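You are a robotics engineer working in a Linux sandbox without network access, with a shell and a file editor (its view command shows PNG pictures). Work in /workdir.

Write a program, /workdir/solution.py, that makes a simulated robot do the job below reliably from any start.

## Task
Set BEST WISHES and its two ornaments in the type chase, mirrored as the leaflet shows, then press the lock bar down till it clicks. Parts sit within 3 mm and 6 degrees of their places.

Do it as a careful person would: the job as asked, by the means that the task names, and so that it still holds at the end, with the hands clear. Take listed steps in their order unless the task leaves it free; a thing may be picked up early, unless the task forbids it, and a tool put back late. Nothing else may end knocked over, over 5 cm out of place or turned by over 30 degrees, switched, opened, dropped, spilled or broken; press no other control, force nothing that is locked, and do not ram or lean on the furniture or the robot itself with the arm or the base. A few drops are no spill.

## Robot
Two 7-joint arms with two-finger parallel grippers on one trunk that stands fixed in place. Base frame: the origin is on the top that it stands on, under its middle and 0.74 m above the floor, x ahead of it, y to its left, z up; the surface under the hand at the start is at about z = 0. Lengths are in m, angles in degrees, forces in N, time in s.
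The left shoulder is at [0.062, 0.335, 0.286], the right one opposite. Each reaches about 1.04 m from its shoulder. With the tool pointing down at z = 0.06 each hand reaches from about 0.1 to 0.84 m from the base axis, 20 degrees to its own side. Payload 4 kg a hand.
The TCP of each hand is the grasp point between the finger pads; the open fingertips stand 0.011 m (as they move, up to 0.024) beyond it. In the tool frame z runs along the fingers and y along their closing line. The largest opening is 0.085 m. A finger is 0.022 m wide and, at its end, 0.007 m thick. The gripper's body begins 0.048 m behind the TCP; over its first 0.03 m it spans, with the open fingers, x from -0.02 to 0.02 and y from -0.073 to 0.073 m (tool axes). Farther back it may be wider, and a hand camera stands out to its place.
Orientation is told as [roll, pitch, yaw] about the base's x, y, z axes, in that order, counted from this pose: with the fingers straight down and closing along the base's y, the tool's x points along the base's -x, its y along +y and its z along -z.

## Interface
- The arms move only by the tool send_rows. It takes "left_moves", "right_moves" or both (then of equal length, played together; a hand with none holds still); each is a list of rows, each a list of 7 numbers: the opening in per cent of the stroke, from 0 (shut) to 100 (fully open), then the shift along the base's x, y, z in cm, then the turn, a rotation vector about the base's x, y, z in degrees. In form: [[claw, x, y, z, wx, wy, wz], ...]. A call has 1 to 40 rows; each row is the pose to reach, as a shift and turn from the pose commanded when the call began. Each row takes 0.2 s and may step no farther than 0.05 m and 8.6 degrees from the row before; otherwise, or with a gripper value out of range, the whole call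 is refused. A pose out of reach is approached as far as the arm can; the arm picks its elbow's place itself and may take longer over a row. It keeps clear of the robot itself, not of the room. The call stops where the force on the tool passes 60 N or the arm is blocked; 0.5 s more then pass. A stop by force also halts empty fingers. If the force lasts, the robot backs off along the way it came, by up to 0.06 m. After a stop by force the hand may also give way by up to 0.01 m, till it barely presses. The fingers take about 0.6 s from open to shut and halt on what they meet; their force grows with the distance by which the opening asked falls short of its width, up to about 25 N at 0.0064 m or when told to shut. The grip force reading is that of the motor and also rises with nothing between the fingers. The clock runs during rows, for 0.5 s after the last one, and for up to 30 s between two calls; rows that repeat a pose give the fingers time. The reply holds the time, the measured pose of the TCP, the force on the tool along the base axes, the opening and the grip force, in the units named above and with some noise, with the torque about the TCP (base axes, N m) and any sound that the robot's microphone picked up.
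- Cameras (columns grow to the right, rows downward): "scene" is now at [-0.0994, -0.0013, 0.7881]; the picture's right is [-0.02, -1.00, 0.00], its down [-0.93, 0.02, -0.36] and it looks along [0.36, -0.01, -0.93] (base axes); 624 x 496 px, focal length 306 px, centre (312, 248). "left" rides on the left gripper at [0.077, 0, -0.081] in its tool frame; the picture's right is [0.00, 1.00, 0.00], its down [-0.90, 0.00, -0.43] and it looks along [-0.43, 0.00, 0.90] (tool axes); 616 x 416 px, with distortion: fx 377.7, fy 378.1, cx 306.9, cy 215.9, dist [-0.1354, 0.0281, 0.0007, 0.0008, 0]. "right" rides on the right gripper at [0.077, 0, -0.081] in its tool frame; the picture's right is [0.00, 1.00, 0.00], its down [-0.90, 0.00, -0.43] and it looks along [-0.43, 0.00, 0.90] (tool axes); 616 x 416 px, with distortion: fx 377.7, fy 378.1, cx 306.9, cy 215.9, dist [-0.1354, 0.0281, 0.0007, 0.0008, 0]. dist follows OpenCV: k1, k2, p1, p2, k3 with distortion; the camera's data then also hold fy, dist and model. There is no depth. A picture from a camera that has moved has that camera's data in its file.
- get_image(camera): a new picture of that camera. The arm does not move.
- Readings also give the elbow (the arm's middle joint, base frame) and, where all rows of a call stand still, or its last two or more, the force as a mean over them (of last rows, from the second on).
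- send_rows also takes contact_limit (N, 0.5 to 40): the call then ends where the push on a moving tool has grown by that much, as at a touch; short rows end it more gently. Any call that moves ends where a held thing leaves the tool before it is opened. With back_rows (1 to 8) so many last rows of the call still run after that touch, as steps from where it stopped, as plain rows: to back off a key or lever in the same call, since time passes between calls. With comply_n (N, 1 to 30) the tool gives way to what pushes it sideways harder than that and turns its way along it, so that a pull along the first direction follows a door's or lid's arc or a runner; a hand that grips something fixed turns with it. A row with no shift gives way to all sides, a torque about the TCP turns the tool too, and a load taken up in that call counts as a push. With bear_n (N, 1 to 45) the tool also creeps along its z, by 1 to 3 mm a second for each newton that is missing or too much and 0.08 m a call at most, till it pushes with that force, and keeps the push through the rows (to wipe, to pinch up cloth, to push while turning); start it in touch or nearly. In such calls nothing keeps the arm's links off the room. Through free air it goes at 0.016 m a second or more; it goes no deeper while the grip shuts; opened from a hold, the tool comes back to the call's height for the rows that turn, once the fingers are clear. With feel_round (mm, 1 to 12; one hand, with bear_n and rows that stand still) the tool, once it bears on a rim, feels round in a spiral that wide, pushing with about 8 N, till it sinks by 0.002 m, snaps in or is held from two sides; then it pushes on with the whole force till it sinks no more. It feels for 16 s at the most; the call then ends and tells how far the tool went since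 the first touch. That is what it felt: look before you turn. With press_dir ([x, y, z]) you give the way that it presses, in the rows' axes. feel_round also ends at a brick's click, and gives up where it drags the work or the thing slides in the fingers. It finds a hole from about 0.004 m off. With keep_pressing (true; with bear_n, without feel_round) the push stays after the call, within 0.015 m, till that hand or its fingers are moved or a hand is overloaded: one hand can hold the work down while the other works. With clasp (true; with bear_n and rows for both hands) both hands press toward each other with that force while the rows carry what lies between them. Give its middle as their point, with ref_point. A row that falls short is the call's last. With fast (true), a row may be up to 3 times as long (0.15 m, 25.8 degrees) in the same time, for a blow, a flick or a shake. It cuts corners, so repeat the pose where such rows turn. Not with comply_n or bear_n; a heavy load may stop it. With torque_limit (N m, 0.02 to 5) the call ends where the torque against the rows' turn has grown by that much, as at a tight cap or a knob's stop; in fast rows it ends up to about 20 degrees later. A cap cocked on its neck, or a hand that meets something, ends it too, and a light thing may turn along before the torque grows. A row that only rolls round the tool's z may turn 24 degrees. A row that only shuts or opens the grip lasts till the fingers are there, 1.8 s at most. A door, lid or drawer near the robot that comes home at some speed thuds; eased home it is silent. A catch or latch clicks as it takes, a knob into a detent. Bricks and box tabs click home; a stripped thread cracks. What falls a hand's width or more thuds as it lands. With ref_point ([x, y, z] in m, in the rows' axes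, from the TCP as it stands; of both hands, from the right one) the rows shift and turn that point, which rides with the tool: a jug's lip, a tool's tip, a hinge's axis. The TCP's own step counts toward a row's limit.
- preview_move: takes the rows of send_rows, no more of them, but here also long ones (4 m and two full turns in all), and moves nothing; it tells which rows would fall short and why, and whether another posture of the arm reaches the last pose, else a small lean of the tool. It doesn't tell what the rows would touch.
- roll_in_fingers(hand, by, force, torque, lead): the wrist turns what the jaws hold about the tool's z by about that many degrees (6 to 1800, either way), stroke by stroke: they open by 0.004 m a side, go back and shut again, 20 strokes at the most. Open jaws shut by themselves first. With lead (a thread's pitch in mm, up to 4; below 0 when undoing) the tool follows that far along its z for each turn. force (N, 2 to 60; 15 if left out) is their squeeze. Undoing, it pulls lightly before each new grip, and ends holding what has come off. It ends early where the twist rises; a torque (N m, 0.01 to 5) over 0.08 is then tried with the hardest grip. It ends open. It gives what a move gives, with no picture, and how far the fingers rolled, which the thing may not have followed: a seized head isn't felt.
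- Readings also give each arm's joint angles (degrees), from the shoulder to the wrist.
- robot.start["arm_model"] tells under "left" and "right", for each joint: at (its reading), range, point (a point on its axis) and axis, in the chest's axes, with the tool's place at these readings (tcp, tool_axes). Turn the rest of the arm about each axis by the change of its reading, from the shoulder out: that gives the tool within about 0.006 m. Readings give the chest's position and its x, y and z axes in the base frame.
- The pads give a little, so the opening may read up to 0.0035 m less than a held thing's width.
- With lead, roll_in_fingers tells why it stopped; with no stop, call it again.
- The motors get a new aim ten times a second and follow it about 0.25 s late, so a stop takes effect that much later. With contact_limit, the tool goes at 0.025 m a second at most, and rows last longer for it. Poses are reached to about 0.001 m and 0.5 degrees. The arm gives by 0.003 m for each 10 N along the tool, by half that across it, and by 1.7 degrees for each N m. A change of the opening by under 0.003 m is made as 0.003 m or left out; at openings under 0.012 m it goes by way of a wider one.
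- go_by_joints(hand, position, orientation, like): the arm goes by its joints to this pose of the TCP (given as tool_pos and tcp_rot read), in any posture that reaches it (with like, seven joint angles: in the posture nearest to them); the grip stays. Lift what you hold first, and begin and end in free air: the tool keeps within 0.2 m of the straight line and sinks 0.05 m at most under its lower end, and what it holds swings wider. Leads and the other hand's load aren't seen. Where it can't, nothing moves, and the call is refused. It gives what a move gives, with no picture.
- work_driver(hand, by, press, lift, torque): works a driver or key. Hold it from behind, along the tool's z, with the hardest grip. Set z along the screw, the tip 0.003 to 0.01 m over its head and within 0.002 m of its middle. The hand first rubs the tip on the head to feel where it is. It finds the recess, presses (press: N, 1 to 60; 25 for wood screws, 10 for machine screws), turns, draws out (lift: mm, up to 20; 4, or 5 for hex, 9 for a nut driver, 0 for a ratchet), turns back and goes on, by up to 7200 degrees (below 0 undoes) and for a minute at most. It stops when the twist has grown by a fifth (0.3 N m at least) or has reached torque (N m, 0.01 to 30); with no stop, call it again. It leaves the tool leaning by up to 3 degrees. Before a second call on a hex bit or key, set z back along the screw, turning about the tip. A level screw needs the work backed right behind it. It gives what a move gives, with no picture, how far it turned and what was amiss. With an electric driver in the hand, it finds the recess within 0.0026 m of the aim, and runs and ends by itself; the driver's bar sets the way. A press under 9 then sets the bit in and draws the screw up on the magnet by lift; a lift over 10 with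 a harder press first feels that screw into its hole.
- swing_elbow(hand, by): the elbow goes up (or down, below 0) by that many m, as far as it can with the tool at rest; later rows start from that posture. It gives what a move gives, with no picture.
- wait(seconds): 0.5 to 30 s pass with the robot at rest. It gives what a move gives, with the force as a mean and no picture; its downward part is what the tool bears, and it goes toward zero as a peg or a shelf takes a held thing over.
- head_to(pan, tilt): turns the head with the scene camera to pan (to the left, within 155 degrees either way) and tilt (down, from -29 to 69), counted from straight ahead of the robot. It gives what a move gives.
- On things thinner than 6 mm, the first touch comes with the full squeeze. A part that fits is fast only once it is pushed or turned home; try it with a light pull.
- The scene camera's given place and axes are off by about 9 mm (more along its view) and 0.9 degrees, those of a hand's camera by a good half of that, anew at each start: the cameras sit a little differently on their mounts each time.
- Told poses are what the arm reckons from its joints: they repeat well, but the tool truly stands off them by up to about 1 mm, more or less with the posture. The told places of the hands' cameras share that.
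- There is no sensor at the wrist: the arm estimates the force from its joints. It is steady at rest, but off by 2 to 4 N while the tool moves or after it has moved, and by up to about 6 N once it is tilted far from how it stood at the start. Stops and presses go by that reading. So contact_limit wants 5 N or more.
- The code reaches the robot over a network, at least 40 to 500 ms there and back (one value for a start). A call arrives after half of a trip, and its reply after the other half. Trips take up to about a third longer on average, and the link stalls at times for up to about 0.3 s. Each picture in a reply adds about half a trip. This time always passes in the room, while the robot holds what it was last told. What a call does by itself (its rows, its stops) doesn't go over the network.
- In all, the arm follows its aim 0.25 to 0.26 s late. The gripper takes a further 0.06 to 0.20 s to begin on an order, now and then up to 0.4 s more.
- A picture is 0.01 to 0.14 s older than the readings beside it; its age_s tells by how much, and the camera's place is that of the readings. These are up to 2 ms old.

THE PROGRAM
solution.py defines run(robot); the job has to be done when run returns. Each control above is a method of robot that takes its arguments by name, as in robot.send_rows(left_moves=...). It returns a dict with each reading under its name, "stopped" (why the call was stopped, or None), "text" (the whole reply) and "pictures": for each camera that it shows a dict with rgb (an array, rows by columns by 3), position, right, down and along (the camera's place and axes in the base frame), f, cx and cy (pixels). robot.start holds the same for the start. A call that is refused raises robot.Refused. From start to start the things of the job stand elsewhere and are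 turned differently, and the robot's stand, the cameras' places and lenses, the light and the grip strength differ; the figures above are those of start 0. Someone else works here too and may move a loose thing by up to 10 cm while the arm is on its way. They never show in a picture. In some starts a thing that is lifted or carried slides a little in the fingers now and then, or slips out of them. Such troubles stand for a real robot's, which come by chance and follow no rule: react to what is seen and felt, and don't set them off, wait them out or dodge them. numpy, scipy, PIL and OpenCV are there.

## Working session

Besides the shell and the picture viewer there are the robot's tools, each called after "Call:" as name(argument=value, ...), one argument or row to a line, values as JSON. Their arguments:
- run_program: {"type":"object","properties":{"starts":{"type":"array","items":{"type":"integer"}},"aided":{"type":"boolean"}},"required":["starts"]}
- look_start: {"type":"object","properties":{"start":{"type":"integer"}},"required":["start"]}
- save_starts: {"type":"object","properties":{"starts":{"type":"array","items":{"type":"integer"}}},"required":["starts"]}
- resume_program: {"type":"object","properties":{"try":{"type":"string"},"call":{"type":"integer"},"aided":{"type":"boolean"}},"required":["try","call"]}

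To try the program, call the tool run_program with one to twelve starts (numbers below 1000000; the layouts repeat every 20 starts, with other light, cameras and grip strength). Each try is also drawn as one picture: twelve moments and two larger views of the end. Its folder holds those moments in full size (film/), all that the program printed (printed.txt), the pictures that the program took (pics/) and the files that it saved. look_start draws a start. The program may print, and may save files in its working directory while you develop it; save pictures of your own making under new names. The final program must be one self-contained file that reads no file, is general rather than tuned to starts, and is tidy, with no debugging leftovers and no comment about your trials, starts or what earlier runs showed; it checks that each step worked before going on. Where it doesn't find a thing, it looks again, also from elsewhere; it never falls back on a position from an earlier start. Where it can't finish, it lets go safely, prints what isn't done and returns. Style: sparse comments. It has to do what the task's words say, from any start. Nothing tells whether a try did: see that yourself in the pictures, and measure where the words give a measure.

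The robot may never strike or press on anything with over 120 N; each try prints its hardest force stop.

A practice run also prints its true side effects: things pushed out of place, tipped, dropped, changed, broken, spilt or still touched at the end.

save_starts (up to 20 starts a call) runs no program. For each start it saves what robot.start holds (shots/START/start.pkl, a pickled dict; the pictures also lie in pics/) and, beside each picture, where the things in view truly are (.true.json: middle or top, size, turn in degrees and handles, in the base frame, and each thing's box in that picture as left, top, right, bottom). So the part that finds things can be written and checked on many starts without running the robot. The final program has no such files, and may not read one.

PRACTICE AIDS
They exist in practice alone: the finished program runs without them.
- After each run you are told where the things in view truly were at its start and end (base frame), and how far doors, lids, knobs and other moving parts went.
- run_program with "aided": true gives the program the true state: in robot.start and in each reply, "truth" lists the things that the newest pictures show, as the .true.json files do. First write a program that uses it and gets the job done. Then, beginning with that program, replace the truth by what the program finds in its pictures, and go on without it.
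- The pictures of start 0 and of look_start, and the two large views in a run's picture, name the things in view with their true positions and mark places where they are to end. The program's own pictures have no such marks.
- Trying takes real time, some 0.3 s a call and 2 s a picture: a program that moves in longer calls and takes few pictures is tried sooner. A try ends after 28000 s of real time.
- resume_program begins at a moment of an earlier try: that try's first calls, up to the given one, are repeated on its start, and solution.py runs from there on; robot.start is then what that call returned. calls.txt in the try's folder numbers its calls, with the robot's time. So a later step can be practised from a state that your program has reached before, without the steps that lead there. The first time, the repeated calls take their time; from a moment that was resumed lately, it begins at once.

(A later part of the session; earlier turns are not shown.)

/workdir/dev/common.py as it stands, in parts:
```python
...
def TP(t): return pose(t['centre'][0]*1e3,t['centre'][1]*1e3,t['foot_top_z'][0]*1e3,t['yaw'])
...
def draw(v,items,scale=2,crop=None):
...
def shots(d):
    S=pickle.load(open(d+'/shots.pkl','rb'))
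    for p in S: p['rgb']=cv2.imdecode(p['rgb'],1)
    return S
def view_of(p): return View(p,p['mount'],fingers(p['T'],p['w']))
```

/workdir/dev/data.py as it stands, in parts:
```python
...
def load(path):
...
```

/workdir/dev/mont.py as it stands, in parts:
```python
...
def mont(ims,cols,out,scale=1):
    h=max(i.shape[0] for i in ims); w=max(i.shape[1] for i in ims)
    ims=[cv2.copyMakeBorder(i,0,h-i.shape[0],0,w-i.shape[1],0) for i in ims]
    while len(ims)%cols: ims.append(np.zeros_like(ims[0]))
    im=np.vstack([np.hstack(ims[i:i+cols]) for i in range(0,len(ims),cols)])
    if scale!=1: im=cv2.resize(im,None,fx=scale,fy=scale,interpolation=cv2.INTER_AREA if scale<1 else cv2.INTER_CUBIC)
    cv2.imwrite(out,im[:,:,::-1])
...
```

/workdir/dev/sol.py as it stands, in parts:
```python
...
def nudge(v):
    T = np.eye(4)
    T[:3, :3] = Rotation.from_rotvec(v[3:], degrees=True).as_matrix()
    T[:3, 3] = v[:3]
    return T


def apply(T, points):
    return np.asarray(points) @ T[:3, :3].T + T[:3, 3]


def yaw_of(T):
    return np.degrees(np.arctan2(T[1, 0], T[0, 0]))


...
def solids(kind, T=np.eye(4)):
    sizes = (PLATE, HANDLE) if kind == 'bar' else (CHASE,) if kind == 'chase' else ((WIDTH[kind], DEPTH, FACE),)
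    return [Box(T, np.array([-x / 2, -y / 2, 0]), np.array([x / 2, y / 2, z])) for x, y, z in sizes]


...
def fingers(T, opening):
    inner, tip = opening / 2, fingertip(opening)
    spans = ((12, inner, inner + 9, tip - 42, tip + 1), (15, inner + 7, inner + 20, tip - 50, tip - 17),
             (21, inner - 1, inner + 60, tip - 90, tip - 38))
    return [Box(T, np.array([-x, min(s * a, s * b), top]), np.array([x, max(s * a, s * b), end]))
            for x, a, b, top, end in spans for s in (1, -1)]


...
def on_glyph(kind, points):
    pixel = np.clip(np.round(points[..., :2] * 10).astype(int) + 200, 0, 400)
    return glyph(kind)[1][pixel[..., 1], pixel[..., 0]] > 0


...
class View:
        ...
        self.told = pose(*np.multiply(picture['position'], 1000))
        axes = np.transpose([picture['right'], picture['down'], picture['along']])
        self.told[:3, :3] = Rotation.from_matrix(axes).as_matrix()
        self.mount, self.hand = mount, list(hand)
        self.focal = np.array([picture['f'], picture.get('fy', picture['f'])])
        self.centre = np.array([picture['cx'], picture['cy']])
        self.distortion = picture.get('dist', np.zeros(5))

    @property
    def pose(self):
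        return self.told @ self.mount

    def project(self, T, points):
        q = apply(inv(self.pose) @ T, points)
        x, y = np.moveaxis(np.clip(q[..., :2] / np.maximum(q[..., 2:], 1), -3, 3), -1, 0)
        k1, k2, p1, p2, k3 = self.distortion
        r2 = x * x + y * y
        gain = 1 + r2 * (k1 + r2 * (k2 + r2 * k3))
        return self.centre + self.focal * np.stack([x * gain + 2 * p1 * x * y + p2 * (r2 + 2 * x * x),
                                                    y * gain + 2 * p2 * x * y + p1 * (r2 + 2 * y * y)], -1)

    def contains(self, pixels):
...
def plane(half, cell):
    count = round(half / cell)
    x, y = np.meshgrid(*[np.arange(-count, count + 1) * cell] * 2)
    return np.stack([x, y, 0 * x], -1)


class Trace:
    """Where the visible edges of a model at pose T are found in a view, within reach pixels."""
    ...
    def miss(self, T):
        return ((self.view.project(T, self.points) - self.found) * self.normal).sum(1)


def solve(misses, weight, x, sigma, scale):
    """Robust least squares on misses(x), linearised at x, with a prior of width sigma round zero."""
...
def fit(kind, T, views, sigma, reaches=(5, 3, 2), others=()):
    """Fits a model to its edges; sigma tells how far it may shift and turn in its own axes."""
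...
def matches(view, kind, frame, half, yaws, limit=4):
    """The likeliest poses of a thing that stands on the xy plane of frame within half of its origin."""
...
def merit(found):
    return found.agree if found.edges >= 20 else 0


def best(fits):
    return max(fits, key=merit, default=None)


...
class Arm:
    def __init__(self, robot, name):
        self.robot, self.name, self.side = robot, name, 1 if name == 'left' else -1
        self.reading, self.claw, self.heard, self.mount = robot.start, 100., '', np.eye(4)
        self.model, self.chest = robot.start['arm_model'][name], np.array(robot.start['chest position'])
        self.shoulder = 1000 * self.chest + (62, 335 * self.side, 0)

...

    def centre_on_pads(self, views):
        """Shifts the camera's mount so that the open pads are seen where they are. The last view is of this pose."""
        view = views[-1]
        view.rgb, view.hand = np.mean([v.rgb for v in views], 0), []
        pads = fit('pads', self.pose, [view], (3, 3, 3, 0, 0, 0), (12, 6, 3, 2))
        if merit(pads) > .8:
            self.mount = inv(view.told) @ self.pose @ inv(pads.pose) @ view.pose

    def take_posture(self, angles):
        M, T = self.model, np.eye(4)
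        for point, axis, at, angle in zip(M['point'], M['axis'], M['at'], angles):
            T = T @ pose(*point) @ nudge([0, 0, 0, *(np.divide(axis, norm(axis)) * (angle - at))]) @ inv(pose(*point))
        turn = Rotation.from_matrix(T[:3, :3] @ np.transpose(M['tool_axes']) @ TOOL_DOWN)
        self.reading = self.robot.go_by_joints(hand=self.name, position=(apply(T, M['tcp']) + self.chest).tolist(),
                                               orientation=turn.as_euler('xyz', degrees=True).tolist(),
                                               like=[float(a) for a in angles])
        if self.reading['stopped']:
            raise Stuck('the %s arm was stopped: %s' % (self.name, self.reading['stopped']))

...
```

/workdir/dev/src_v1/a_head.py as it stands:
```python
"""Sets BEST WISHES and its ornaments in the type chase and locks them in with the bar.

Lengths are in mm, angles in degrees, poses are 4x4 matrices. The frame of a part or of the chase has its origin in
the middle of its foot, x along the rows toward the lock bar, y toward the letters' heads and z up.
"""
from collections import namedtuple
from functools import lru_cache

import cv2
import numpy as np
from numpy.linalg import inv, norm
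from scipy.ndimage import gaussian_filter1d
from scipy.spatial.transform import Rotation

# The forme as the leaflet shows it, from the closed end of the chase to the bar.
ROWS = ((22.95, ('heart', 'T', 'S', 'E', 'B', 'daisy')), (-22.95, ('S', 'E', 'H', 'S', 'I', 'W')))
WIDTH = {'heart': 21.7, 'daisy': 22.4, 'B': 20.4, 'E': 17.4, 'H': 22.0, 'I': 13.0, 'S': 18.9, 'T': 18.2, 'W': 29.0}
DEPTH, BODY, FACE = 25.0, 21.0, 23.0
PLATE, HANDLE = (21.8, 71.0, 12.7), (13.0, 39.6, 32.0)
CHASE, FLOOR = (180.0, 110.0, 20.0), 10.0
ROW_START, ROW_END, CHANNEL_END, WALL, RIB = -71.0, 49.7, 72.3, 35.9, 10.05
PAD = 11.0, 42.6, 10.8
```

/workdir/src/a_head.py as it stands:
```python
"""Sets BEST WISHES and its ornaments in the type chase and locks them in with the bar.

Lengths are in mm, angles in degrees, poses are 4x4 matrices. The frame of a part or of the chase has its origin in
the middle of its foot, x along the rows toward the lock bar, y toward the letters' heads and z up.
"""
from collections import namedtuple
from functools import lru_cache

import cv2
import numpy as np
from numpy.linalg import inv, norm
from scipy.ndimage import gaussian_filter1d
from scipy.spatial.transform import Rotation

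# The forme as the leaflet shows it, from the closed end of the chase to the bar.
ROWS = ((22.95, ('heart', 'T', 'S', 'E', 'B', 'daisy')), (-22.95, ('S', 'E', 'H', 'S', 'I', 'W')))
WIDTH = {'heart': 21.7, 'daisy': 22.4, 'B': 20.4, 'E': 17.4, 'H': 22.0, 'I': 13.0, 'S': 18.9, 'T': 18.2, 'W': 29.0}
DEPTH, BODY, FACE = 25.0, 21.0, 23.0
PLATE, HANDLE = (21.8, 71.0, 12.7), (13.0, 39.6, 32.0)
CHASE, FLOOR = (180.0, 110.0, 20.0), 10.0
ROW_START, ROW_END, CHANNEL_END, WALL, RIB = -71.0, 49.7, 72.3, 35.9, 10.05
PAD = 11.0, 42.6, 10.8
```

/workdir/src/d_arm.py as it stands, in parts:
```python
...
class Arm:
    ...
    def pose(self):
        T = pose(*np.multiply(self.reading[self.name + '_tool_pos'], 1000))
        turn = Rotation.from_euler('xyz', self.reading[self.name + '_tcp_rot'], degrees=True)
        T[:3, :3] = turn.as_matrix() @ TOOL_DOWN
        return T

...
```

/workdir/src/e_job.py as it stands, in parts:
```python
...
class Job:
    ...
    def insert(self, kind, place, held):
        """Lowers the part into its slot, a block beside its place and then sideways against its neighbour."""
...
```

```bash
cd /workdir && git mv 2>/dev/null; mv src/e_job.py src/g_job.py; mv src/d_arm.py src/e_arm.py; cat > src/d_strays.py <<'E'


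# ---- parts that have fallen and may lie any way ----

def skin(box, cell):
    """Points on the faces of a box, each with its outward normal times the area that it stands for."""
    size, rows = box.high - box.low, []
    for axis, side in product(range(3), (0, 1)):
        cuts = [np.linspace(.02, .98, int(length / cell) + 2) for length in size]
        cuts[axis] = [side]
        points = box.low + size * list(product(*cuts))
        normal = np.eye(3)[axis] * (2 * side - 1) * size.prod() / size[axis] / len(points)
        rows += [[*p, *normal] for p in points]
    return np.array(rows)


@lru_cache(None)
def surface(kind):
    """The skin of a part, and which of its points lie on the dark face."""
    boxes = solids(kind)
    if kind == 'bar':
        rows = np.r_[skin(boxes[0], 5), skin(boxes[1]._replace(low=boxes[1].low + (0, 0, PLATE[2])), 5)]
        return rows, np.zeros(len(rows), int)
    rows = skin(boxes[0]._replace(high=boxes[0].high - (0, 0, FACE - BODY)), 3.5)
    dark = (rows[:, 5] > 0) & on_glyph(kind, rows)
    rows[dark, 2] = FACE
    return rows, dark.astype(int)


def middle(kind):
    return pose(z=FACE / 2)


def warmth(rgb):
    return (rgb[..., 0] - rgb[..., 2]) / (rgb[..., 0] + rgb[..., 2] + 10)


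def evidence(view, kind, grey, known):
    """How much each pixel speaks for the body of a part that is not among the known ones, and for its face."""
    rgb = cv2.GaussianBlur(view.rgb, (0, 0), .7)
    ratio = (rgb + 5) / (cv2.medianBlur(rgb.astype(np.uint8), 101) + 5.)
    red, warm = rgb[..., 0] > 1.9 * rgb[..., 1] + 5, (warmth(rgb) > grey + .12) & (rgb[..., 0] > rgb[..., 1])
    body = np.where(red if kind == 'bar' else warm & ~red, np.clip(8 * np.abs(ratio - 1).max(-1) - .8, -.3, 1), -1)
    face = np.where(rgb[..., 1:].max(-1) > 1.3 * rgb[..., 0] + 8, -1, np.clip(1.5 - 1.5 * ratio.mean(-1), -.5, 1))
    free = np.ones(body.shape, np.uint8)
    for box in known:
        corners = list(product(*zip(box.low - 1, box.high + 1)))
        cv2.fillConvexPoly(free, cv2.convexHull(view.project(box.pose, corners).astype(np.int32)), 0)
    return np.pad(np.array([body, face]) * free, ((0, 0), (1, 1), (1, 1)))


def look_up(view, maps, points, layer=0):
    pixel = np.clip(view.project(np.eye(4), points) + 1.5, 0, view.size + 1).astype(int)
    return maps[layer, pixel[..., 1], pixel[..., 0]]


def blobs(view, maps, frame, half):
    """The places where something of a block's size is unaccounted for."""
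    grid = apply(frame, plane(half, 2))
    image = cv2.blur(np.maximum(look_up(view, maps, grid), 0), (11, 11))
    peaks = (image > .25) & (image == cv2.dilate(image, np.ones((21, 21))))
    return grid[peaks][np.argsort(-image[peaks])]


def coverage(kind, poses, views, maps):
    """For each pose, the mean evidence over what the part would cover in the views, in mm2."""
    rows, dark = surface(kind)
    turned = poses[:, :3, :3].swapaxes(1, 2)
    points, normals, total = rows[:, :3] @ turned + poses[:, None, :3, 3], rows[:, 3:] @ turned, 0
    for view, seen in zip(views, maps):
        ray = view.pose[:3, 3] - poses[:, :3, 3]
        area = np.maximum(np.einsum('pki,pi->pk', normals, ray / norm(ray, axis=1)[:, None]), 0)
        total += (area * look_up(view, seen, points, dark)).sum(1)
    return total / len(views)


def fit_any_way(kind, place, views, maps, others):
    rng, centre = np.random.default_rng(0), middle(kind)

    def climb(poses, shift, turn, rounds):
        score = coverage(kind, poses, views, maps)
        for k in np.geomspace(1, .3, rounds):
            steps = np.tile(np.eye(4), (len(poses), 1, 1))
            steps[:, :3, :3] = Rotation.from_rotvec(rng.normal(0, k * turn, (len(poses), 3)), True).as_matrix()
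            steps[:, :3, 3] = rng.normal(0, k * shift, (len(poses), 3))
            trial = poses @ centre @ steps @ inv(centre)
            gain = np.maximum(coverage(kind, trial, views, maps) - score, 0)
            poses[gain > 0], score = trial[gain > 0], score + gain
        return poses[np.argsort(-score)]

    ways = [nudge([0, 0, 0, *v]) for v in Rotation.create_group('O').as_rotvec(degrees=True)]
    poses = np.array([pose(*place, yaw) @ way @ inv(centre) for way in ways for yaw in (0, 30, 60)])
    poses = climb(climb(poses, 6, 14, 30)[:16], 2, 7, 30)
    poses = climb(np.array([T @ centre @ way @ inv(centre) for T in poses[:3] for way in ways]), 1.5, 4, 25)
    fits = [fit(kind, T, views, (2, 2, 2, 6, 6, 6), (5, 3, 2), others) for T in poses[:12]]
    scores = coverage(kind, np.array([f.pose for f in fits]), views, maps)
    return sorted(zip(scores, fits), key=lambda f: -f[0])
E
sed -i 's/^from functools import lru_cache/from functools import lru_cache\nfrom itertools import product/' src/a_head.py
dev/build.sh; cat > dev/t7.py <<'E'
import sys,glob; sys.path.insert(0,'dev')
from common import *
GREY_={(0,'right'):-.08,(0,'left'):-.09,(10,'right'):.02,(10,'left'):-.01,(14,'right'):-.05,(14,'left'):-.06,(3,'right'):.01,(3,'left'):-.04}
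def tilt(T): return np.degrees(np.arccos(np.clip(T[2,2],-1,1)))
ims=[]; NV=eval(sys.argv[2]) if len(sys.argv)>2 else (1,2,3,4)
for s in eval(sys.argv[1]):
    d=f'runs/011_start{s}'; S=shots(d); C=pickle.load(open(d+'/cases.pkl','rb')); prev=[]
    for c in C:
        cen=np.array(c['truth']['centre'])*1e3; kind=c['kind']
        if any(norm(cen[:2]-T[:2,3])<5 for k,T in c['known']): continue
        known=[b for k,T in c['known']+prev for b in solids(k,T)]; grey=GREY_[s,S[c['first']]['cam']]
        t0=time.time(); v0=view_of(S[c['first']]); B=blobs(v0,evidence(v0,kind,grey,known),pose(*c['drop'][:2,3],15),150)
        e=norm(B[:,:2]-cen[:2],axis=1) if len(B) else np.array([99.]); p=B[e.argmin()] if e.min()<25 else np.r_[cen[:2],15]
        V=[view_of(S[c['first']+k]) for k in NV]; M=[evidence(v,kind,grey,known) for v in V]
        R=fit_any_way(kind,p,V,M,known); sc,f=R[0]; prev.append((kind,f.pose))
        mid=apply(f.pose,(0,0,16 if kind=='bar' else 11.5))
        alt=[(a,g) for a,g in R if g.pose[:3,2]@f.pose[:3,2]<.8 or abs(g.pose[:3,0]@f.pose[:3,0])<.8][:1]
        print(s,kind,'blobs',len(B),'rank',e.argmin(),'e%.0f'%e.min(),'| cov %.0f ag %.2f'%(sc,f.agree),'alt',*['%.0f %.2f'%(a,g.agree) for a,g in alt],'err',(mid-cen).round(1),'tilt %.0f/%d yaw %.0f/%d'%(tilt(f.pose),c['truth']['tilt'],yaw_of(f.pose),c['truth']['yaw']),'%.1fs'%(time.time()-t0))
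        for v in (V[0],V[2]): ims.append(draw(v,[(kind,f.pose,known)],1.5,(*v.project(np.eye(4),cen),50)))
mont(ims,10,'pics/o.png')
E
python dev/t7.py "(0,3,10,14)"
```

```text
0 B blobs 6 rank 4 e1 | cov 190 ag 0.05 alt 172 0.04 err [-0.8 -0.4  0.1] tilt 0/0 yaw -90/-89 1.1s
0 daisy blobs 16 rank 2 e0 | cov 468 ag 0.18 alt 468 0.22 err [-0.4 -0.4  0.8] tilt 81/90 yaw 91/91 1.1s
0 E blobs 12 rank 0 e5 | cov 378 ag 0.03 alt 324 0.27 err [-0.7 -0.3 -0.5] tilt 0/0 yaw -89/-90 1.0s
0 H blobs 2 rank 0 e9 | cov 321 ag 0.36 alt 309 0.14 err [1.7 1.9 2.9] tilt 94/90 yaw 137/-46 1.1s
0 W blobs 2 rank 0 e1 | cov 526 ag 0.55 alt 488 0.17 err [-0.1  0.3  0.4] tilt 91/90 yaw -94/-47 1.2s
0 bar blobs 1 rank 0 e9 | cov 633 ag 0.66 alt 347 0.31 err [0.  1.1 0.2] tilt 1/0 yaw 91/-89 1.4s
3 E blobs 49 rank 44 e1 | cov 481 ag 0.08 alt 470 0.04 err [  4.    0.5 -11.4] tilt 122/0 yaw 49/-12 0.9s
3 B blobs 14 rank 0 e1 | cov 454 ag 0.07 alt 435 0.19 err [ 0.3 -0.1  0.5] tilt 83/90 yaw 94/102 1.0s
3 daisy blobs 2 rank 0 e1 | cov 509 ag 0.32 alt 490 0.29 err [0.4 0.3 0.5] tilt 87/90 yaw -132/-35 1.0s
3 E blobs 3 rank 0 e2 | cov 463 ag 0.33 alt 447 0.23 err [-0.1  0.9 -0. ] tilt 84/90 yaw -139/-9 0.9s
3 H blobs 9 rank 0 e1 | cov 344 ag 0.33 alt 268 0.14 err [-0.1  0.2 -0.9] tilt 0/0 yaw -87/-87 1.1s
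3 I blobs 17 rank 1 e3 | cov 403 ag 0.32 alt 399 0.36 err [-0.3 -2.9  2.2] tilt 93/90 yaw -110/19 0.8s
3 W blobs 5 rank 0 e1 | cov 463 ag 0.68 alt 344 0.43 err [-0.3  0.9 -0.5] tilt 1/0 yaw 137/137 1.1s
3 bar blobs 3 rank 1 e8 | cov 665 ag 0.41 alt 637 0.00 err [ 1.4  0.8 -0.4] tilt 3/0 yaw 94/-86 1.3s
10 B blobs 6 rank 3 e3 | cov 159 ag 0.03 alt 154 0.19 err [-0.6  1.4  1. ] tilt 1/0 yaw -89/-89 1.0s
10 daisy blobs 21 rank 16 e1 | cov 593 ag 0.17 alt 551 0.29 err [1.9 1.3 1.9] tilt 91/180 yaw -76/-167 1.0s
10 E blobs 4 rank 0 e6 | cov 462 ag 0.23 alt 445 0.11 err [ 1.5 -3.1 -2.4] tilt 114/57 yaw -85/-82 1.0s
10 H blobs 2 rank 0 e6 | cov 452 ag 0.07 alt 402 0.05 err [ 1.7  2.  -0.3] tilt 37/35 yaw -114/-110 1.1s
10 S blobs 50 rank 33 e3 | cov 253 ag 0.12 alt 247 0.08 err [-12.1 -22.6 -10.2] tilt 69/0 yaw 170/-87 1.0s
10 I blobs 5 rank 1 e3 | cov 443 ag 0.14 alt 423 0.04 err [-0.8  1.7  1.8] tilt 97/90 yaw -65/-4 0.9s
10 W blobs 8 rank 1 e1 | cov 676 ag 0.43 alt 660 0.21 err [-0.5  1.3 -0.5] tilt 90/90 yaw 180/179 1.1s
10 bar blobs 1 rank 0 e19 | cov 882 ag 0.63 alt 772 0.21 err [0.1 0.8 0.9] tilt 2/0 yaw -67/-67 1.4s
14 E blobs 35 rank 30 e2 | cov 427 ag 0.08 alt 421 0.05 err [ 1.   0.3 -2.9] tilt 93/90 yaw 160/-97 0.9s
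14 B blobs 28 rank 0 e1 | cov 603 ag 0.08 alt 596 0.00 err [-0.7  0.2 -0.3] tilt 162/160 yaw -93/-93 1.0s
14 daisy blobs 28 rank 15 e1 | cov 295 ag 0.10 alt 269 0.18 err [-0.2  0.3 -0.6] tilt 1/0 yaw -89/-89 1.2s
14 S blobs 24 rank 5 e1 | cov 289 ag 0.16 alt 244 0.23 err [-1.6  0.   0.8] tilt 87/90 yaw -34/148 1.0s
14 E blobs 27 rank 20 e1 | cov 450 ag 0.35 alt 447 0.38 err [1.2 1.7 2.7] tilt 170/90 yaw 11/-176 0.9s
14 H blobs 6 rank 2 e1 | cov 564 ag 0.36 alt 542 0.28 err [-0.2  1.7  2.4] tilt 88/90 yaw 160/78 1.0s
14 I blobs 5 rank 1 e0 | cov 384 ag 0.23 alt 378 0.11 err [0.1 0.5 0.2] tilt 84/90 yaw -140/105 0.9s
14 W blobs 4 rank 2 e4 | cov 501 ag 0.76 alt 400 0.13 err [-0.2 -0.  -0.7] tilt 1/0 yaw -91/-91 1.1s
14 bar blobs 1 rank 0 e11 | cov 921 ag 0.20 alt 668 0.15 err [-3.7 -0.4 -3.7] tilt 20/0 yaw -84/-84 1.2s
```

View /workdir/pics/o.png

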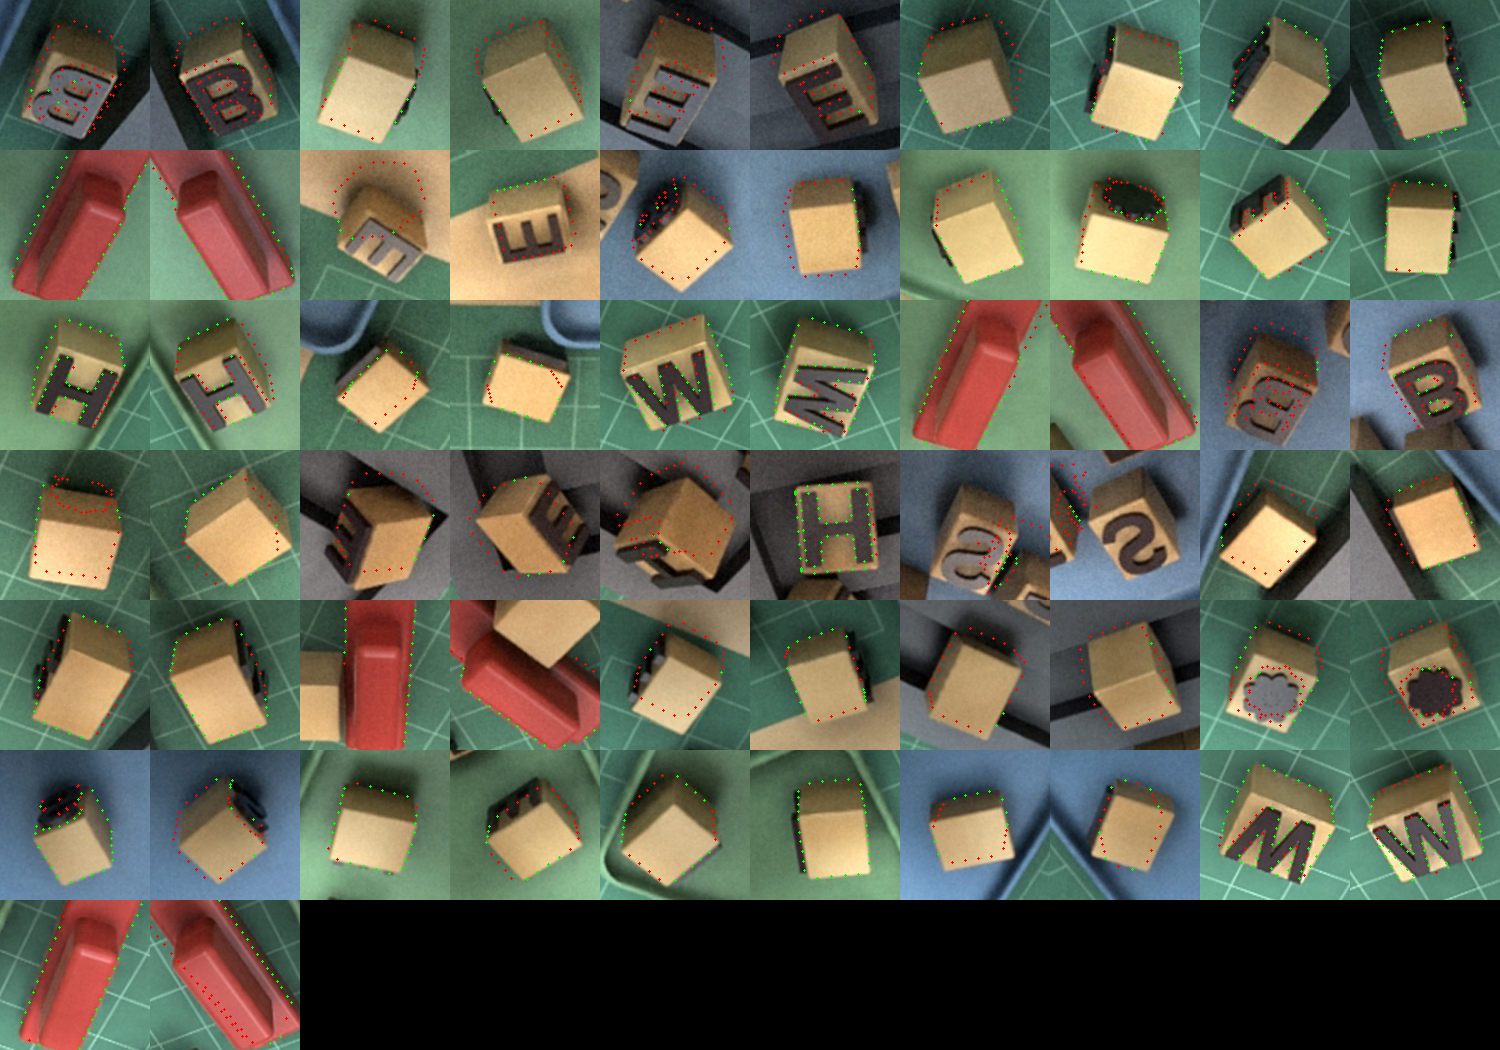

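```bash
cd /workdir && cat > dev/t8.py <<'E'
import sys,glob; sys.path.insert(0,'dev')
from common import *
np.set_printoptions(precision=1,suppress=True,linewidth=200)
for s in (0,3,10,14):
    d=f'runs/011_start{s}'; S=shots(d); C=pickle.load(open(d+'/cases.pkl','rb'))
    print([l for l in open(d+'/log.txt') if l.startswith('CALIB')])
    for c in C:
        t=c['truth']
        if t['tilt'] or c['kind'] in('bar','S'): continue
        T=TP(t); out=[]
        for k in range(5):
            v=view_of(S[c['first']+k]); f=best(fit(c['kind'],X,[v],(5,5,0,0,0,3),(8,5,3,2)) for X in [T]+[X for _,X in matches(v,c['kind'],T,12,(0,),1)])
            out.append('%s %.2f'%((f.pose-T)[:2,3],f.agree))
        print(s,c['kind'],S[c['first']]['cam'],T[:2,3],*out)
E
python dev/t8.py; grep -n -B1 -A1 "pic 3[0-9] " runs/011_start0/log.txt | grep -v TRUTH | cut -c1-150 | head -24
```

```text
["CALIBRATE ('right', array([ 4.9,  4.6, 15. ]), array([ 0.2, -0.1, -0.1]), '(217.0 146.7 0.0|-97.8 t0.0)')\n", "CALIBRATE ('left', array([ 1. , -2.9, -0.3]), array([ 0.1, -0. ,  0. ]), '(217.6 144.9 0.0|-98.1 t0.0)')\n"]
0 B right [224. 254.] [-1.  -0.2] 0.99 [-2.9  1. ] 0.89 [-0.6 -0.7] 0.97 [1.6 0.5] 0.78 [-0.9 -0.1] 0.99
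0 E right [212. 136.] [-0.7 -0.3] 0.93 [-3.1  0.9] 0.84 [-0.8 -0.4] 1.00 [1.8 0.3] 0.95 [-0.6 -0.3] 0.98
["CALIBRATE ('right', array([ 0.9,  7.9, -5.1]), array([0. , 0.7, 0.1]), '(230.0 83.8 0.0|-62.0 t0.0)')\n", "CALIBRATE ('left', array([-1.8,  2.5,  0.4]), array([ 0. , -0.4,  0.1]), '(231.9 84.5 0.0|-62.1 t0.0)')\n"]
3 E right [342. 205.] [ 0.1 -1.1] 0.80 [-2.3 -3.2] 0.78 [ 0.  -1.2] 0.82 [-1.1  1.5] 0.84 [ 0.  -0.7] 0.93
3 H left [ 219. -156.] [-0.3  0.3] 0.82 [-0.6 -0.3] 0.95 [-0.   0.1] 1.00 [-0.2  1.2] 0.96 [-0.2  0.5] 1.00
3 W left [189. -96.] [-0.3  0.5] 0.97 [-1. -0.] 0.99 [-0.5  0.9] 0.93 [-0.7  1.7] 0.98 [-0.4  1. ] 1.00
["CALIBRATE ('right', array([ 1. , -0.3,  3.2]), array([0.5, 0. , 0.4]), '(221.7 148.2 0.0|-101.1 t0.0)')\n", "CALIBRATE ('left', array([ 2.9, -4.6,  0.4]), array([ 0.3, -0.5, -0.3]), '(223.7 146.1 0.0|-101.2 t0.0)')\n"]
10 B right [234. 370.] [-0.7  0.9] 1.00 [-5.7 -1.2] 0.81 [-4.6 -1.4] 0.82 [0.3 3.1] 0.87 [-0.6  2.1] 0.99
["CALIBRATE ('right', array([-0.7, -0.3, -4.7]), array([-0.3,  0.3,  0.5]), '(225.8 140.1 0.0|-95.3 t0.0)')\n", "CALIBRATE ('left', array([ 5.6, -2.8,  3.5]), array([0.1, 0.5, 0.3]), '(227.8 138.9 0.0|-95.5 t0.0)')\n"]
14 daisy right [266.  -4.] [0.  0.6] 0.98 [-2.7  0.6] 0.98 [-0.3  0.2] 1.00 [1.2 2.3] 0.97 [0.1 0.2] 0.97
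14 W left [176. -13.] [-0.2  0.1] 1.00 [-0.4  0.4] 1.00 [-0.4 -0.2] 0.98 [ 0.6 -0.2] 1.00 [-0.2 -0.1] 1.00
130-   162 align<insert<set_part (241.0 153.2 60.3|-97.9 t1.2) n2 e [-0.3  0.   0.1] F [ 0.1 -0.1 -0.3] w25.1 
131:   pic 30 align<insert<set_part
--
140-   170 let_go<set_part (242.2 160.1 83.1|-98.0 t1.9) n4 e [ 0.  -0.4  0.5] F [-0.4 -0.8 -0.8] w34.1 
141:   pic 31 set_part
--
147-   185 pick<h (275.0 298.3 67.5|90.0 t0.4) n9 e [ 0.4 -0.4  0.6] F [ 2.1 -0.2  0. ] w41.2 
148:   pic 32 pick<h
--
152-   188 pick<h (204.5 404.2 66.5|89.9 t9.0) n7 e [ 0.1  0.2 -0.9] F [ 2.3 -0.7  0.5] w40.9 
153:   pic 33 pick<h
154-   fit pick<h B (204.5 411.2 5.0|-89.7 t0.0) agree 0.60/65
--
160-   199 look_down_on (228.3 161.4 171.0|89.9 t18.0) n5 e [0.4 0.1 1. ] F [ 1.4 -0.4  2. ] w85.3 
161:   pic 34 look_down_on
163-   202  (246.2 264.4 89.1|25.0 t0.1) n10 e [-0.5 -0.2 -0.9] F [ 1.8 -0.8  0.5] w85.3 
164:   pic 35 
165-   205  (224.7 279.2 90.8|89.9 t0.3) n10 e [0.7 0.2 0.8] F [0.2 0.6 0.4] w85.3 
166:   pic 36 
167-   208  (200.9 264.4 90.0|155.0 t0.4) n10 e [-0.4 -0.2  0. ] F [ 1.4 -1.6  1.3] w85.3 
168:   pic 37 
169-   211  (224.4 143.8 89.4|89.9 t28.0) n11 e [ 0.4 -0.2 -0.6] F [ 0.2 -0.3  1.6] w85.3 
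170:   pic 38 
171-PICK daisy(275.0 -179.3 4.1|-90.0 t0.0)
```

```bash
cd /workdir && cat > dev/t9.py <<'E'
import sys,glob,re; sys.path.insert(0,'dev')
from common import *
np.set_printoptions(precision=1,suppress=True,linewidth=220)
def recal(S,cam,wp,tc):
    Q=[q for q in S if q['cam']==cam and 'calibrate' in q['name']][-7:]
    m=[q for q in S if q['cam']==cam and 'calibrate' not in q['name']][0]['mount']
    V=[View(q,m,fingers(q['T'],q['w'])) for q in Q]
    tr=[Trace(v,'chase',fit('chase',tc,[v],(8,8,5,.5,.5,2),(16,8,4,2)).pose,2) for v in V]
    pv=View(Q[0],m); pv.rgb=np.mean([q['rgb'] for q in Q],0).astype(np.float32); T=Q[0]['T']
    pt=Trace(pv,'pads',fit('pads',T,[pv],(3,3,3,0,0,0),(12,6,3,2)).pose,2)
    def misses(v):
        for t in tr+[pt]: t.view.mount=nudge(v[:6])
        return np.concatenate([t.miss(tc@pose(v[6],v[7],v[9],v[8])) for t in tr]+[pt.miss(T)])
    w=np.concatenate([t.weight for t in tr]+[pt.weight*wp]); x=np.zeros(10)
    for sc in (8,4,4,1.5,1.5): x=solve(misses,w,x,(6,6,10,.8,.8,.8,15,15,3,ZS),sc)
    r=misses(x); C=tc@pose(x[6],x[7],x[9],x[8])
    return nudge(x[:6]),x,np.array([np.sqrt(np.average(np.minimum(t.miss(C)**2,9),weights=t.weight)) for t in tr]),np.abs(pt.miss(T)).mean()
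ZS=0
for s in (0,3,10,14):
    d=f'runs/011_start{s}'; S=shots(d); C=pickle.load(open(d+'/cases.pkl','rb'))
    n=[float(x) for x in [l for l in open(d+'/log.txt') if l.startswith('TRUECH')][0].split()[1:]]; tc=pose(n[0],n[1],0,n[2])
    for cam in ('right','left'):
      for wp in (0,30):
        m,x,res,pr=recal(S,cam,wp,tc); print(s,cam,wp,x[:3],x[3:6].round(2).tolist(),x[6:],res,'%.1f'%pr)
        for c in C:
            t=c['truth']
            if t['tilt'] or c['kind'] in('bar','S') or S[c['first']]['cam']!=cam or not wp: continue
            T=TP(t); out=[]
            for k in range(5):
                v=view_of(S[c['first']+k]); v.mount=m; f=best(fit(c['kind'],X,[v],(5,5,0,0,0,3),(8,5,3,2)) for X in [T]+[X for _,X in matches(v,c['kind'],T,12,(0,),1)])
                out.append('%s'%((f.pose-T)[:2,3]))
            print('      ',c['kind'],T[:2,3],*out)
E
python dev/t9.py
```

```text
0 right 0 [ 5.3  2.6 14.8] [0.19, -0.1, -0.09] [-1.6 -0.2  0.2 -0. ] [0.2 0.3 0.1 0.2 0.2 0.4 0.2] 2.9
0 right 30 [ 3.8  5.7 14.8] [1.12, 0.26, -0.13] [-1.8 -0.4  0.3 -0. ] [0.9 0.7 0.7 0.9 0.7 1.4 0.7] 0.2
       B [224. 254.] [-0.7  2.8] [-1.3  1.8] [-0.6  1.1] [-0.   1.3] [-1.   2.2]
       E [212. 136.] [-0.4  2.4] [-1.8  1.6] [-0.8  1.2] [0.3 1. ] [-0.9  1.7]
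0 left 0 [ 0.5 -3.3 -0. ] [0.12, -0.04, 0.02] [ 0.   0.6 -0.  -0. ] [0.2 0.2 0.2 0.2 0.2 0.2 0.1] 1.4
0 left 30 [ 1.  -2.8 -0.1] [0.24, -0.12, -0.11] [ 0.   0.4  0.1 -0. ] [0.2 0.3 0.2 0.2 0.3 0.4 0.2] 0.1
3 right 0 [-1.7  7.3 -5. ] [-0.01, 0.67, 0.14] [-1.2 -2.7  0.  -0. ] [0.3 0.3 0.2 0.4 0.2 0.4 0.2] 7.4
3 right 30 [ 3.5  8.5 -5.5] [0.42, -0.47, 0.42] [-1.5 -1.8 -0.5 -0. ] [0.7 0.8 0.7 0.8 1.5 0.8 1.9] 0.3
       E [342. 205.] [-1.9 -0.5] [-2.1 -1.7] [-1.3 -0.3] [-2.4  0.8] [-0.8  0.5]
3 left 0 [-1.   2.6  0.4] [0.04, -0.37, 0.09] [-1.  -0.8 -0.1 -0. ] [0.2 0.4 0.3 0.2 0.2 0.1 0.2] 2.5
3 left 30 [-2.7  2.   0.2] [-0.15, 0.01, 0.01] [-1.  -0.5  0.1 -0. ] [0.2 0.7 0.3 0.2 0.7 0.4 0.9] 0.2
       H [ 219. -156.] [-0.9  0.6] [-0.7  0.1] [-0.4  0.1] [-0.4  0.8] [-0.4  0.6]
       W [189. -96.] [-0.9  0.7] [-1.   0.4] [-0.9  1. ] [-1.   1.3] [-0.6  1.1]
10 right 0 [-1.5 -2.7  4.7] [0.49, 0.03, 0.4] [-1.7 -2.7 -0.1 -0. ] [0.2 0.3 0.3 0.3 0.3 0.2 0.6] 7.4
10 right 30 [3.7 0.1 3.3] [1.25, -1.13, 0.76] [-1.7 -1.8 -0.8 -0. ] [0.8 1.3 0.8 1.1 1.4 1.2 2.3] 0.3
       B [234. 370.] [-2.4  3.6] [-4.1  0.8] [-3.7  0.8] [-2.2  3.1] [-0.9  4.5]
10 left 0 [ 3.6 -4.6  0.6] [0.28, -0.48, -0.27] [-0.1 -0.3 -0.2 -0. ] [0.3 0.2 0.2 0.2 0.2 0.2 0.2] 2.1
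10 left 30 [ 2.6 -4.9  0.6] [0.2, -0.31, -0.23] [-0.1  0.  -0.1 -0. ] [0.3 0.3 0.4 0.3 0.3 0.2 0.6] 0.2
14 right 0 [-2.  -2.1 -5.2] [-0.29, 0.28, 0.49] [-2.  -1.3 -0.3 -0. ] [0.3 0.2 0.3 0.2 0.3 0.2 0.3] 3.6
14 right 30 [ 0.4  0.7 -5.2] [0.47, -0.22, 0.49] [-2.  -0.9 -0.5 -0. ] [0.9 0.5 0.5 0.9 0.8 1.1 1.1] 0.2
       daisy [266.  -4.] [-1.1  2.9] [-1.4  1.8] [-0.8  1.9] [-0.6  2.5] [-0.5  2.2]
14 left 0 [ 5.2 -2.2  3.7] [0.07, 0.47, 0.31] [-0.9  0.7 -0.5 -0. ] [0.3 0.3 0.2 0.2 0.1 0.2 0.2] 1.3
14 left 30 [ 5.8 -2.3  3.4] [0.05, 0.39, 0.24] [-0.9  0.5 -0.5 -0. ] [0.4 0.2 0.4 0.2 0.3 0.4 0.2] 0.1
       W [176. -13.] [0.  0.6] [0.2 0.6] [-0.3  0.4] [0.1 0.1] [-0.3  0.3]
```

```bash
cd /workdir && python - <<'E'
p='src/e_arm.py'; s=open(p).read()
a=s.index("    def centre_on_pads"); b=s.index("    def take_posture")
s=s[:a]+'''    def find_pads(self, views):
        """Measures where the open pads are on the hand; the last of the views is of its present pose."""
        view = views[-1]
        view.rgb, view.hand = np.mean([v.rgb for v in views], 0), []
        pads = fit('pads', self.pose, [view], (3, 3, 3, 0, 0, 0), (12, 6, 3, 2))
        if merit(pads) > .8:
            self.offset = inv(self.told) @ pads.pose

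'''+s[b:]
s=s.replace("""        self.reading, self.claw, self.heard, self.mount = robot.start, 100., '', np.eye(4)
""","""        self.reading, self.claw, self.heard = robot.start, 100., ''
        self.mount, self.offset, self.grey = np.eye(4), np.eye(4), 0
""")
s=s.replace("""    def pose(self):
        T = pose(""","""    def told(self):
        T = pose(""")
s=s.replace("""    @property
    def opening(self):""","""    @property
    def pose(self):
        return self.told @ self.offset

    @property
    def opening(self):""")
open(p,'w').write(s)
E
cat >> dev/common.py <<'E'
def recal(S,cam,tc):
    Q=[q for q in S if q['cam']==cam and 'calibrate' in q['name']][-7:]
    m=[q for q in S if q['cam']==cam and 'calibrate' not in q['name']][0]['mount']
    V=[View(q,m,fingers(q['T'],q['w'])) for q in Q]
    tr=[Trace(v,'chase',fit('chase',tc,[v],(8,8,5,.5,.5,2),(16,8,4,2)).pose,2) for v in V]
    def misses(v):
        for t in tr: t.view.mount=nudge(v[:6])
        return np.concatenate([t.miss(tc@pose(v[6],v[7],0,v[8])) for t in tr])
    w=np.concatenate([t.weight for t in tr]); x=np.zeros(9)
    for sc in (8,4,4,1.5,.7): x=solve(misses,w,x,(6,6,10,.8,.8,.8,15,15,3),sc)
    return nudge(x[:6]),tc@pose(x[6],x[7],0,x[8])
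E
python - <<'E'
import sys; sys.path.insert(0,'/workdir/dev')
from common import *
for s in (0,3,10,14):
    d=f'/workdir/runs/011_start{s}'; S=shots(d); C=pickle.load(open(d+'/cases.pkl','rb'))
    n=[float(x) for x in [l for l in open(d+'/log.txt') if l.startswith('TRUECH')][0].split()[1:]]; tc=pose(n[0],n[1],0,n[2])
    R={cam:recal(S,cam,tc) for cam in ('right','left')}
    for c in C:
        c['shots']=[dict(S[c['first']+k],mount=R[S[c['first']]['cam']][0]) for k in range(5)]; c['chase']=R[S[c['first']]['cam']][1]
    pickle.dump(C,open(f'/workdir/dev/cases{s}.pkl','wb'))
E
python - <<'E'
p='/workdir/dev/t7.py'; s=open(p).read()
s=s.replace("""d=f'runs/011_start{s}'; S=shots(d); C=pickle.load(open(d+'/cases.pkl','rb')); prev=[]""","""C=pickle.load(open(f'dev/cases{s}.pkl','rb')); prev=[]""")
s=s.replace("S[c['first']+k]","c['shots'][k]").replace("S[c['first']]","c['shots'][0]")
s=s.replace("known=[b for k,T in c['known']+prev for b in solids(k,T)];","known=[b for k,T in c['known']+prev for b in solids(k,T)]\n        if (s,kind)==(10,'S'): continue\n        0;")
open(p,'w').write(s)
E
python dev/t7.py "(0,3,10,14)" | cut -d' ' -f1,2,8-
```

```text
0 B | cov 244 ag 0.79 alt 172 0.23 err [-0.4  1.8 -0.1] tilt 0/0 yaw -89/-89 1.1s
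0 daisy | cov 451 ag 0.36 alt 430 0.80 err [-0.2  1.6 -0.1] tilt 84/90 yaw -175/91 1.1s
0 E | cov 362 ag 0.69 alt 322 0.27 err [-0.3  1.7 -2.5] tilt 180/0 yaw -89/-90 0.9s
0 H | cov 332 ag 0.33 alt 327 0.64 err [ 0.6  3.3 -1. ] tilt 89/90 yaw -137/-46 1.1s
0 W | cov 546 ag 0.55 alt 501 0.70 err [ 0.4  0.3 -0.5] tilt 91/90 yaw -95/-47 1.1s
0 bar | cov 544 ag 0.86 alt 340 0.40 err [0.5 0.8 0.1] tilt 0/0 yaw -89/-89 1.3s
3 E | cov 476 ag 0.04 alt 458 0.04 err [  1.    2.2 -13.3] tilt 113/0 yaw 10/-12 0.9s
3 B | cov 435 ag 0.35 alt 405 0.69 err [-0.7 -0.2 -1.5] tilt 86/90 yaw 161/102 1.0s
3 daisy | cov 509 ag 0.40 alt 479 0.68 err [-0.9  0.1 -0.9] tilt 85/90 yaw 49/-35 1.0s
3 E | cov 441 ag 0.79 alt 432 0.35 err [-0.5  1.1 -0.2] tilt 90/90 yaw -178/-9 0.9s
3 H | cov 370 ag 0.96 alt 252 0.18 err [-0.8  0.5 -0.8] tilt 0/0 yaw -87/-87 1.0s
3 I | cov 425 ag 0.18 alt 425 0.63 err [-4.7 -1.   1.5] tilt 87/90 yaw -109/19 0.8s
3 W | cov 448 ag 0.94 alt 380 0.33 err [-1.2  0.9 -0.6] tilt 0/0 yaw 137/137 1.1s
3 bar | cov 833 ag 0.44 alt 508 0.30 err [-0.1  1.2 -0.4] tilt 3/0 yaw -86/-86 1.3s
10 B | cov 255 ag 0.20 alt 128 0.15 err [-3.   3.   1.7] tilt 0/0 yaw -89/-89 1.0s
10 daisy | cov 663 ag 0.36 alt 612 0.34 err [-2.3  2.6 -0.9] tilt 179/180 yaw 13/-167 1.1s
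10 E | cov 536 ag 0.54 alt 504 0.22 err [-1.7 -0.4 -3. ] tilt 117/57 yaw -86/-82 1.0s
10 H | cov 538 ag 0.31 alt 468 0.36 err [-1.8  2.4 -0.6] tilt 36/35 yaw -110/-110 1.1s
10 I | cov 490 ag 0.32 alt 483 0.29 err [-3.1  5.  -0.1] tilt 93/90 yaw -164/-4 0.9s
10 W | cov 689 ag 0.71 alt 687 0.27 err [-1.1  1.  -0.3] tilt 90/90 yaw 180/179 1.1s
10 bar | cov 937 ag 0.40 alt 665 0.27 err [-0.3  0.1 -0.2] tilt 7/0 yaw -67/-67 1.2s
14 E | cov 445 ag 0.19 alt 435 0.65 err [-1.  -0.5  0.2] tilt 165/90 yaw -91/-97 0.9s
14 B | cov 684 ag 0.54 alt 664 0.35 err [-2.   2.2 -0.1] tilt 161/160 yaw 87/-93 1.0s
14 daisy | cov 306 ag 0.95 alt 288 0.55 err [-1.3  2.3 -0.4] tilt 0/0 yaw -89/-89 1.1s
14 S | cov 292 ag 0.35 alt 264 0.31 err [-2.6  1.2 -1.7] tilt 89/90 yaw 148/148 1.0s
14 E | cov 484 ag 0.27 alt 480 0.35 err [-0.9  1.  -0.4] tilt 90/90 yaw 100/-176 0.9s
14 H | cov 557 ag 0.43 alt 550 0.25 err [-0.3  1.  -0.9] tilt 87/90 yaw -20/78 1.1s
14 I | cov 416 ag 0.46 alt 397 0.64 err [-1.1  2.4 -0.6] tilt 95/90 yaw -150/105 0.9s
14 W | cov 492 ag 0.98 alt 353 0.19 err [ 0.   0.5 -0.7] tilt 0/0 yaw -91/-91 1.2s
14 bar | cov 922 ag 0.33 alt 670 0.25 err [-1.1  1.  -1. ] tilt 5/0 yaw 95/-84 1.4s
```

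View /workdir/pics/o.png

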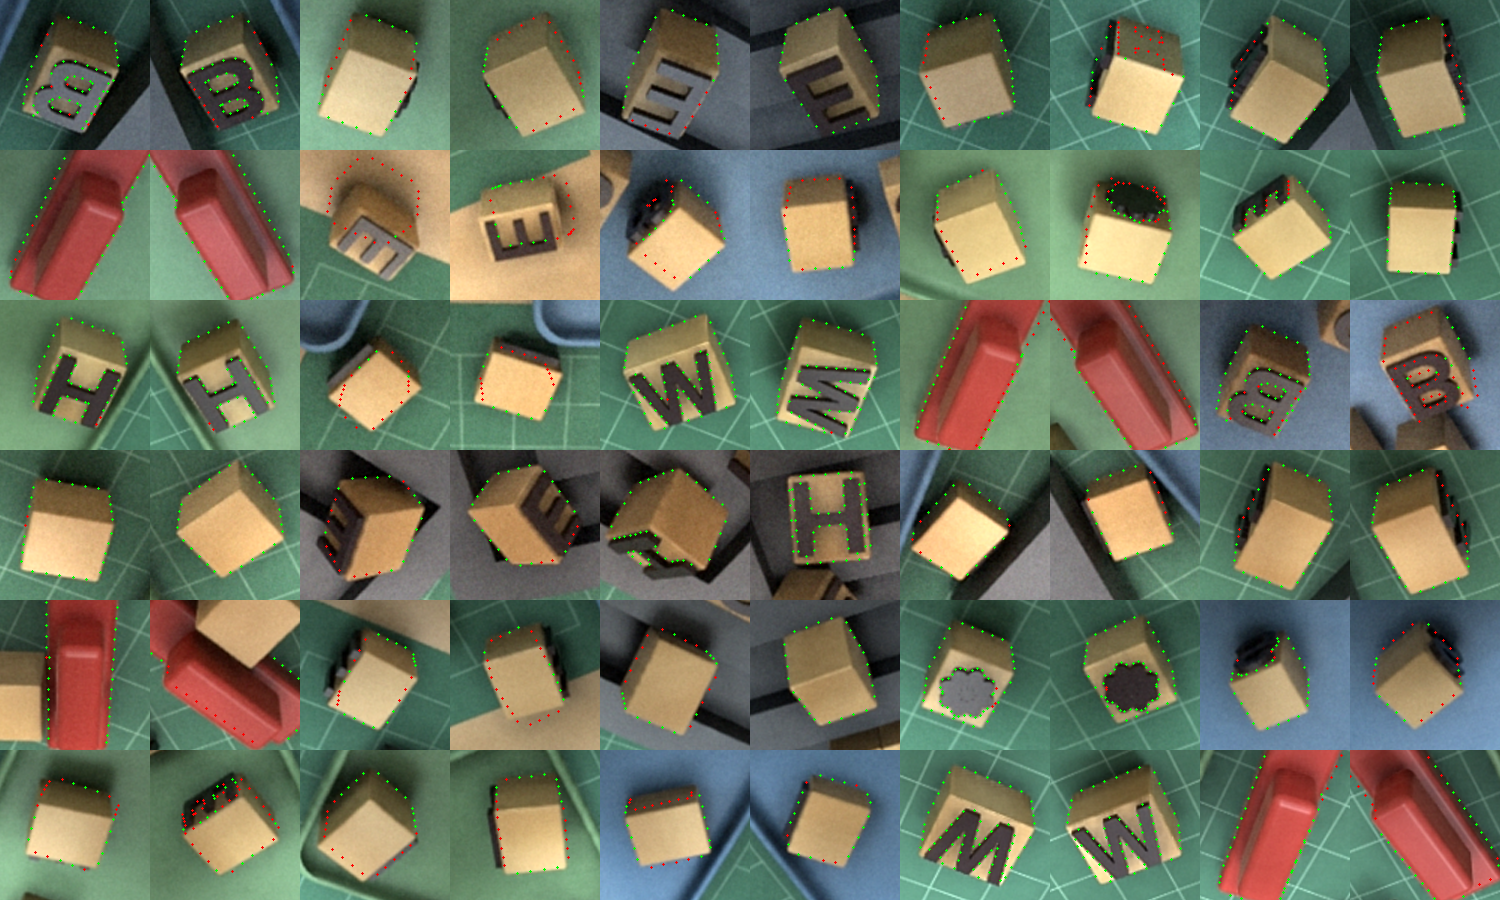

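```bash
cd /workdir && cat > dev/t10.py <<'E'
import sys,glob; sys.path.insert(0,'dev')
from common import *
GREY_={(0,'right'):-.08,(0,'left'):-.09,(10,'right'):.02,(10,'left'):-.01,(14,'right'):-.05,(14,'left'):-.06,(3,'right'):.01,(3,'left'):-.04}
ims=[]
for s,i in eval(sys.argv[1]):
    c=pickle.load(open(f'dev/cases{s}.pkl','rb'))[i]; cen=np.array(c['truth']['centre'])*1e3
    for k in (1,2,3,4):
        v=view_of(c['shots'][k]); M=evidence(v,c['kind'],GREY_[s,c['shots'][0]['cam']],[]); x,y=v.project(np.eye(4),cen).astype(int)
        for im in (np.clip(v.rgb*1.4,0,255),np.dstack([(M[0]+1)*127]*3),np.dstack([(M[1]+1)*127]*3)):
            ims.append(cv2.resize(cv2.copyMakeBorder(im.astype(np.uint8),50,50,50,50,0)[y:y+100,x:x+100],(120,120)))
mont(ims,12,'pics/o.png')
E
python dev/t10.py "((0,1),(0,2),(0,3),(3,1),(3,7),(10,2),(14,0))"
```

```text
(no output)
```

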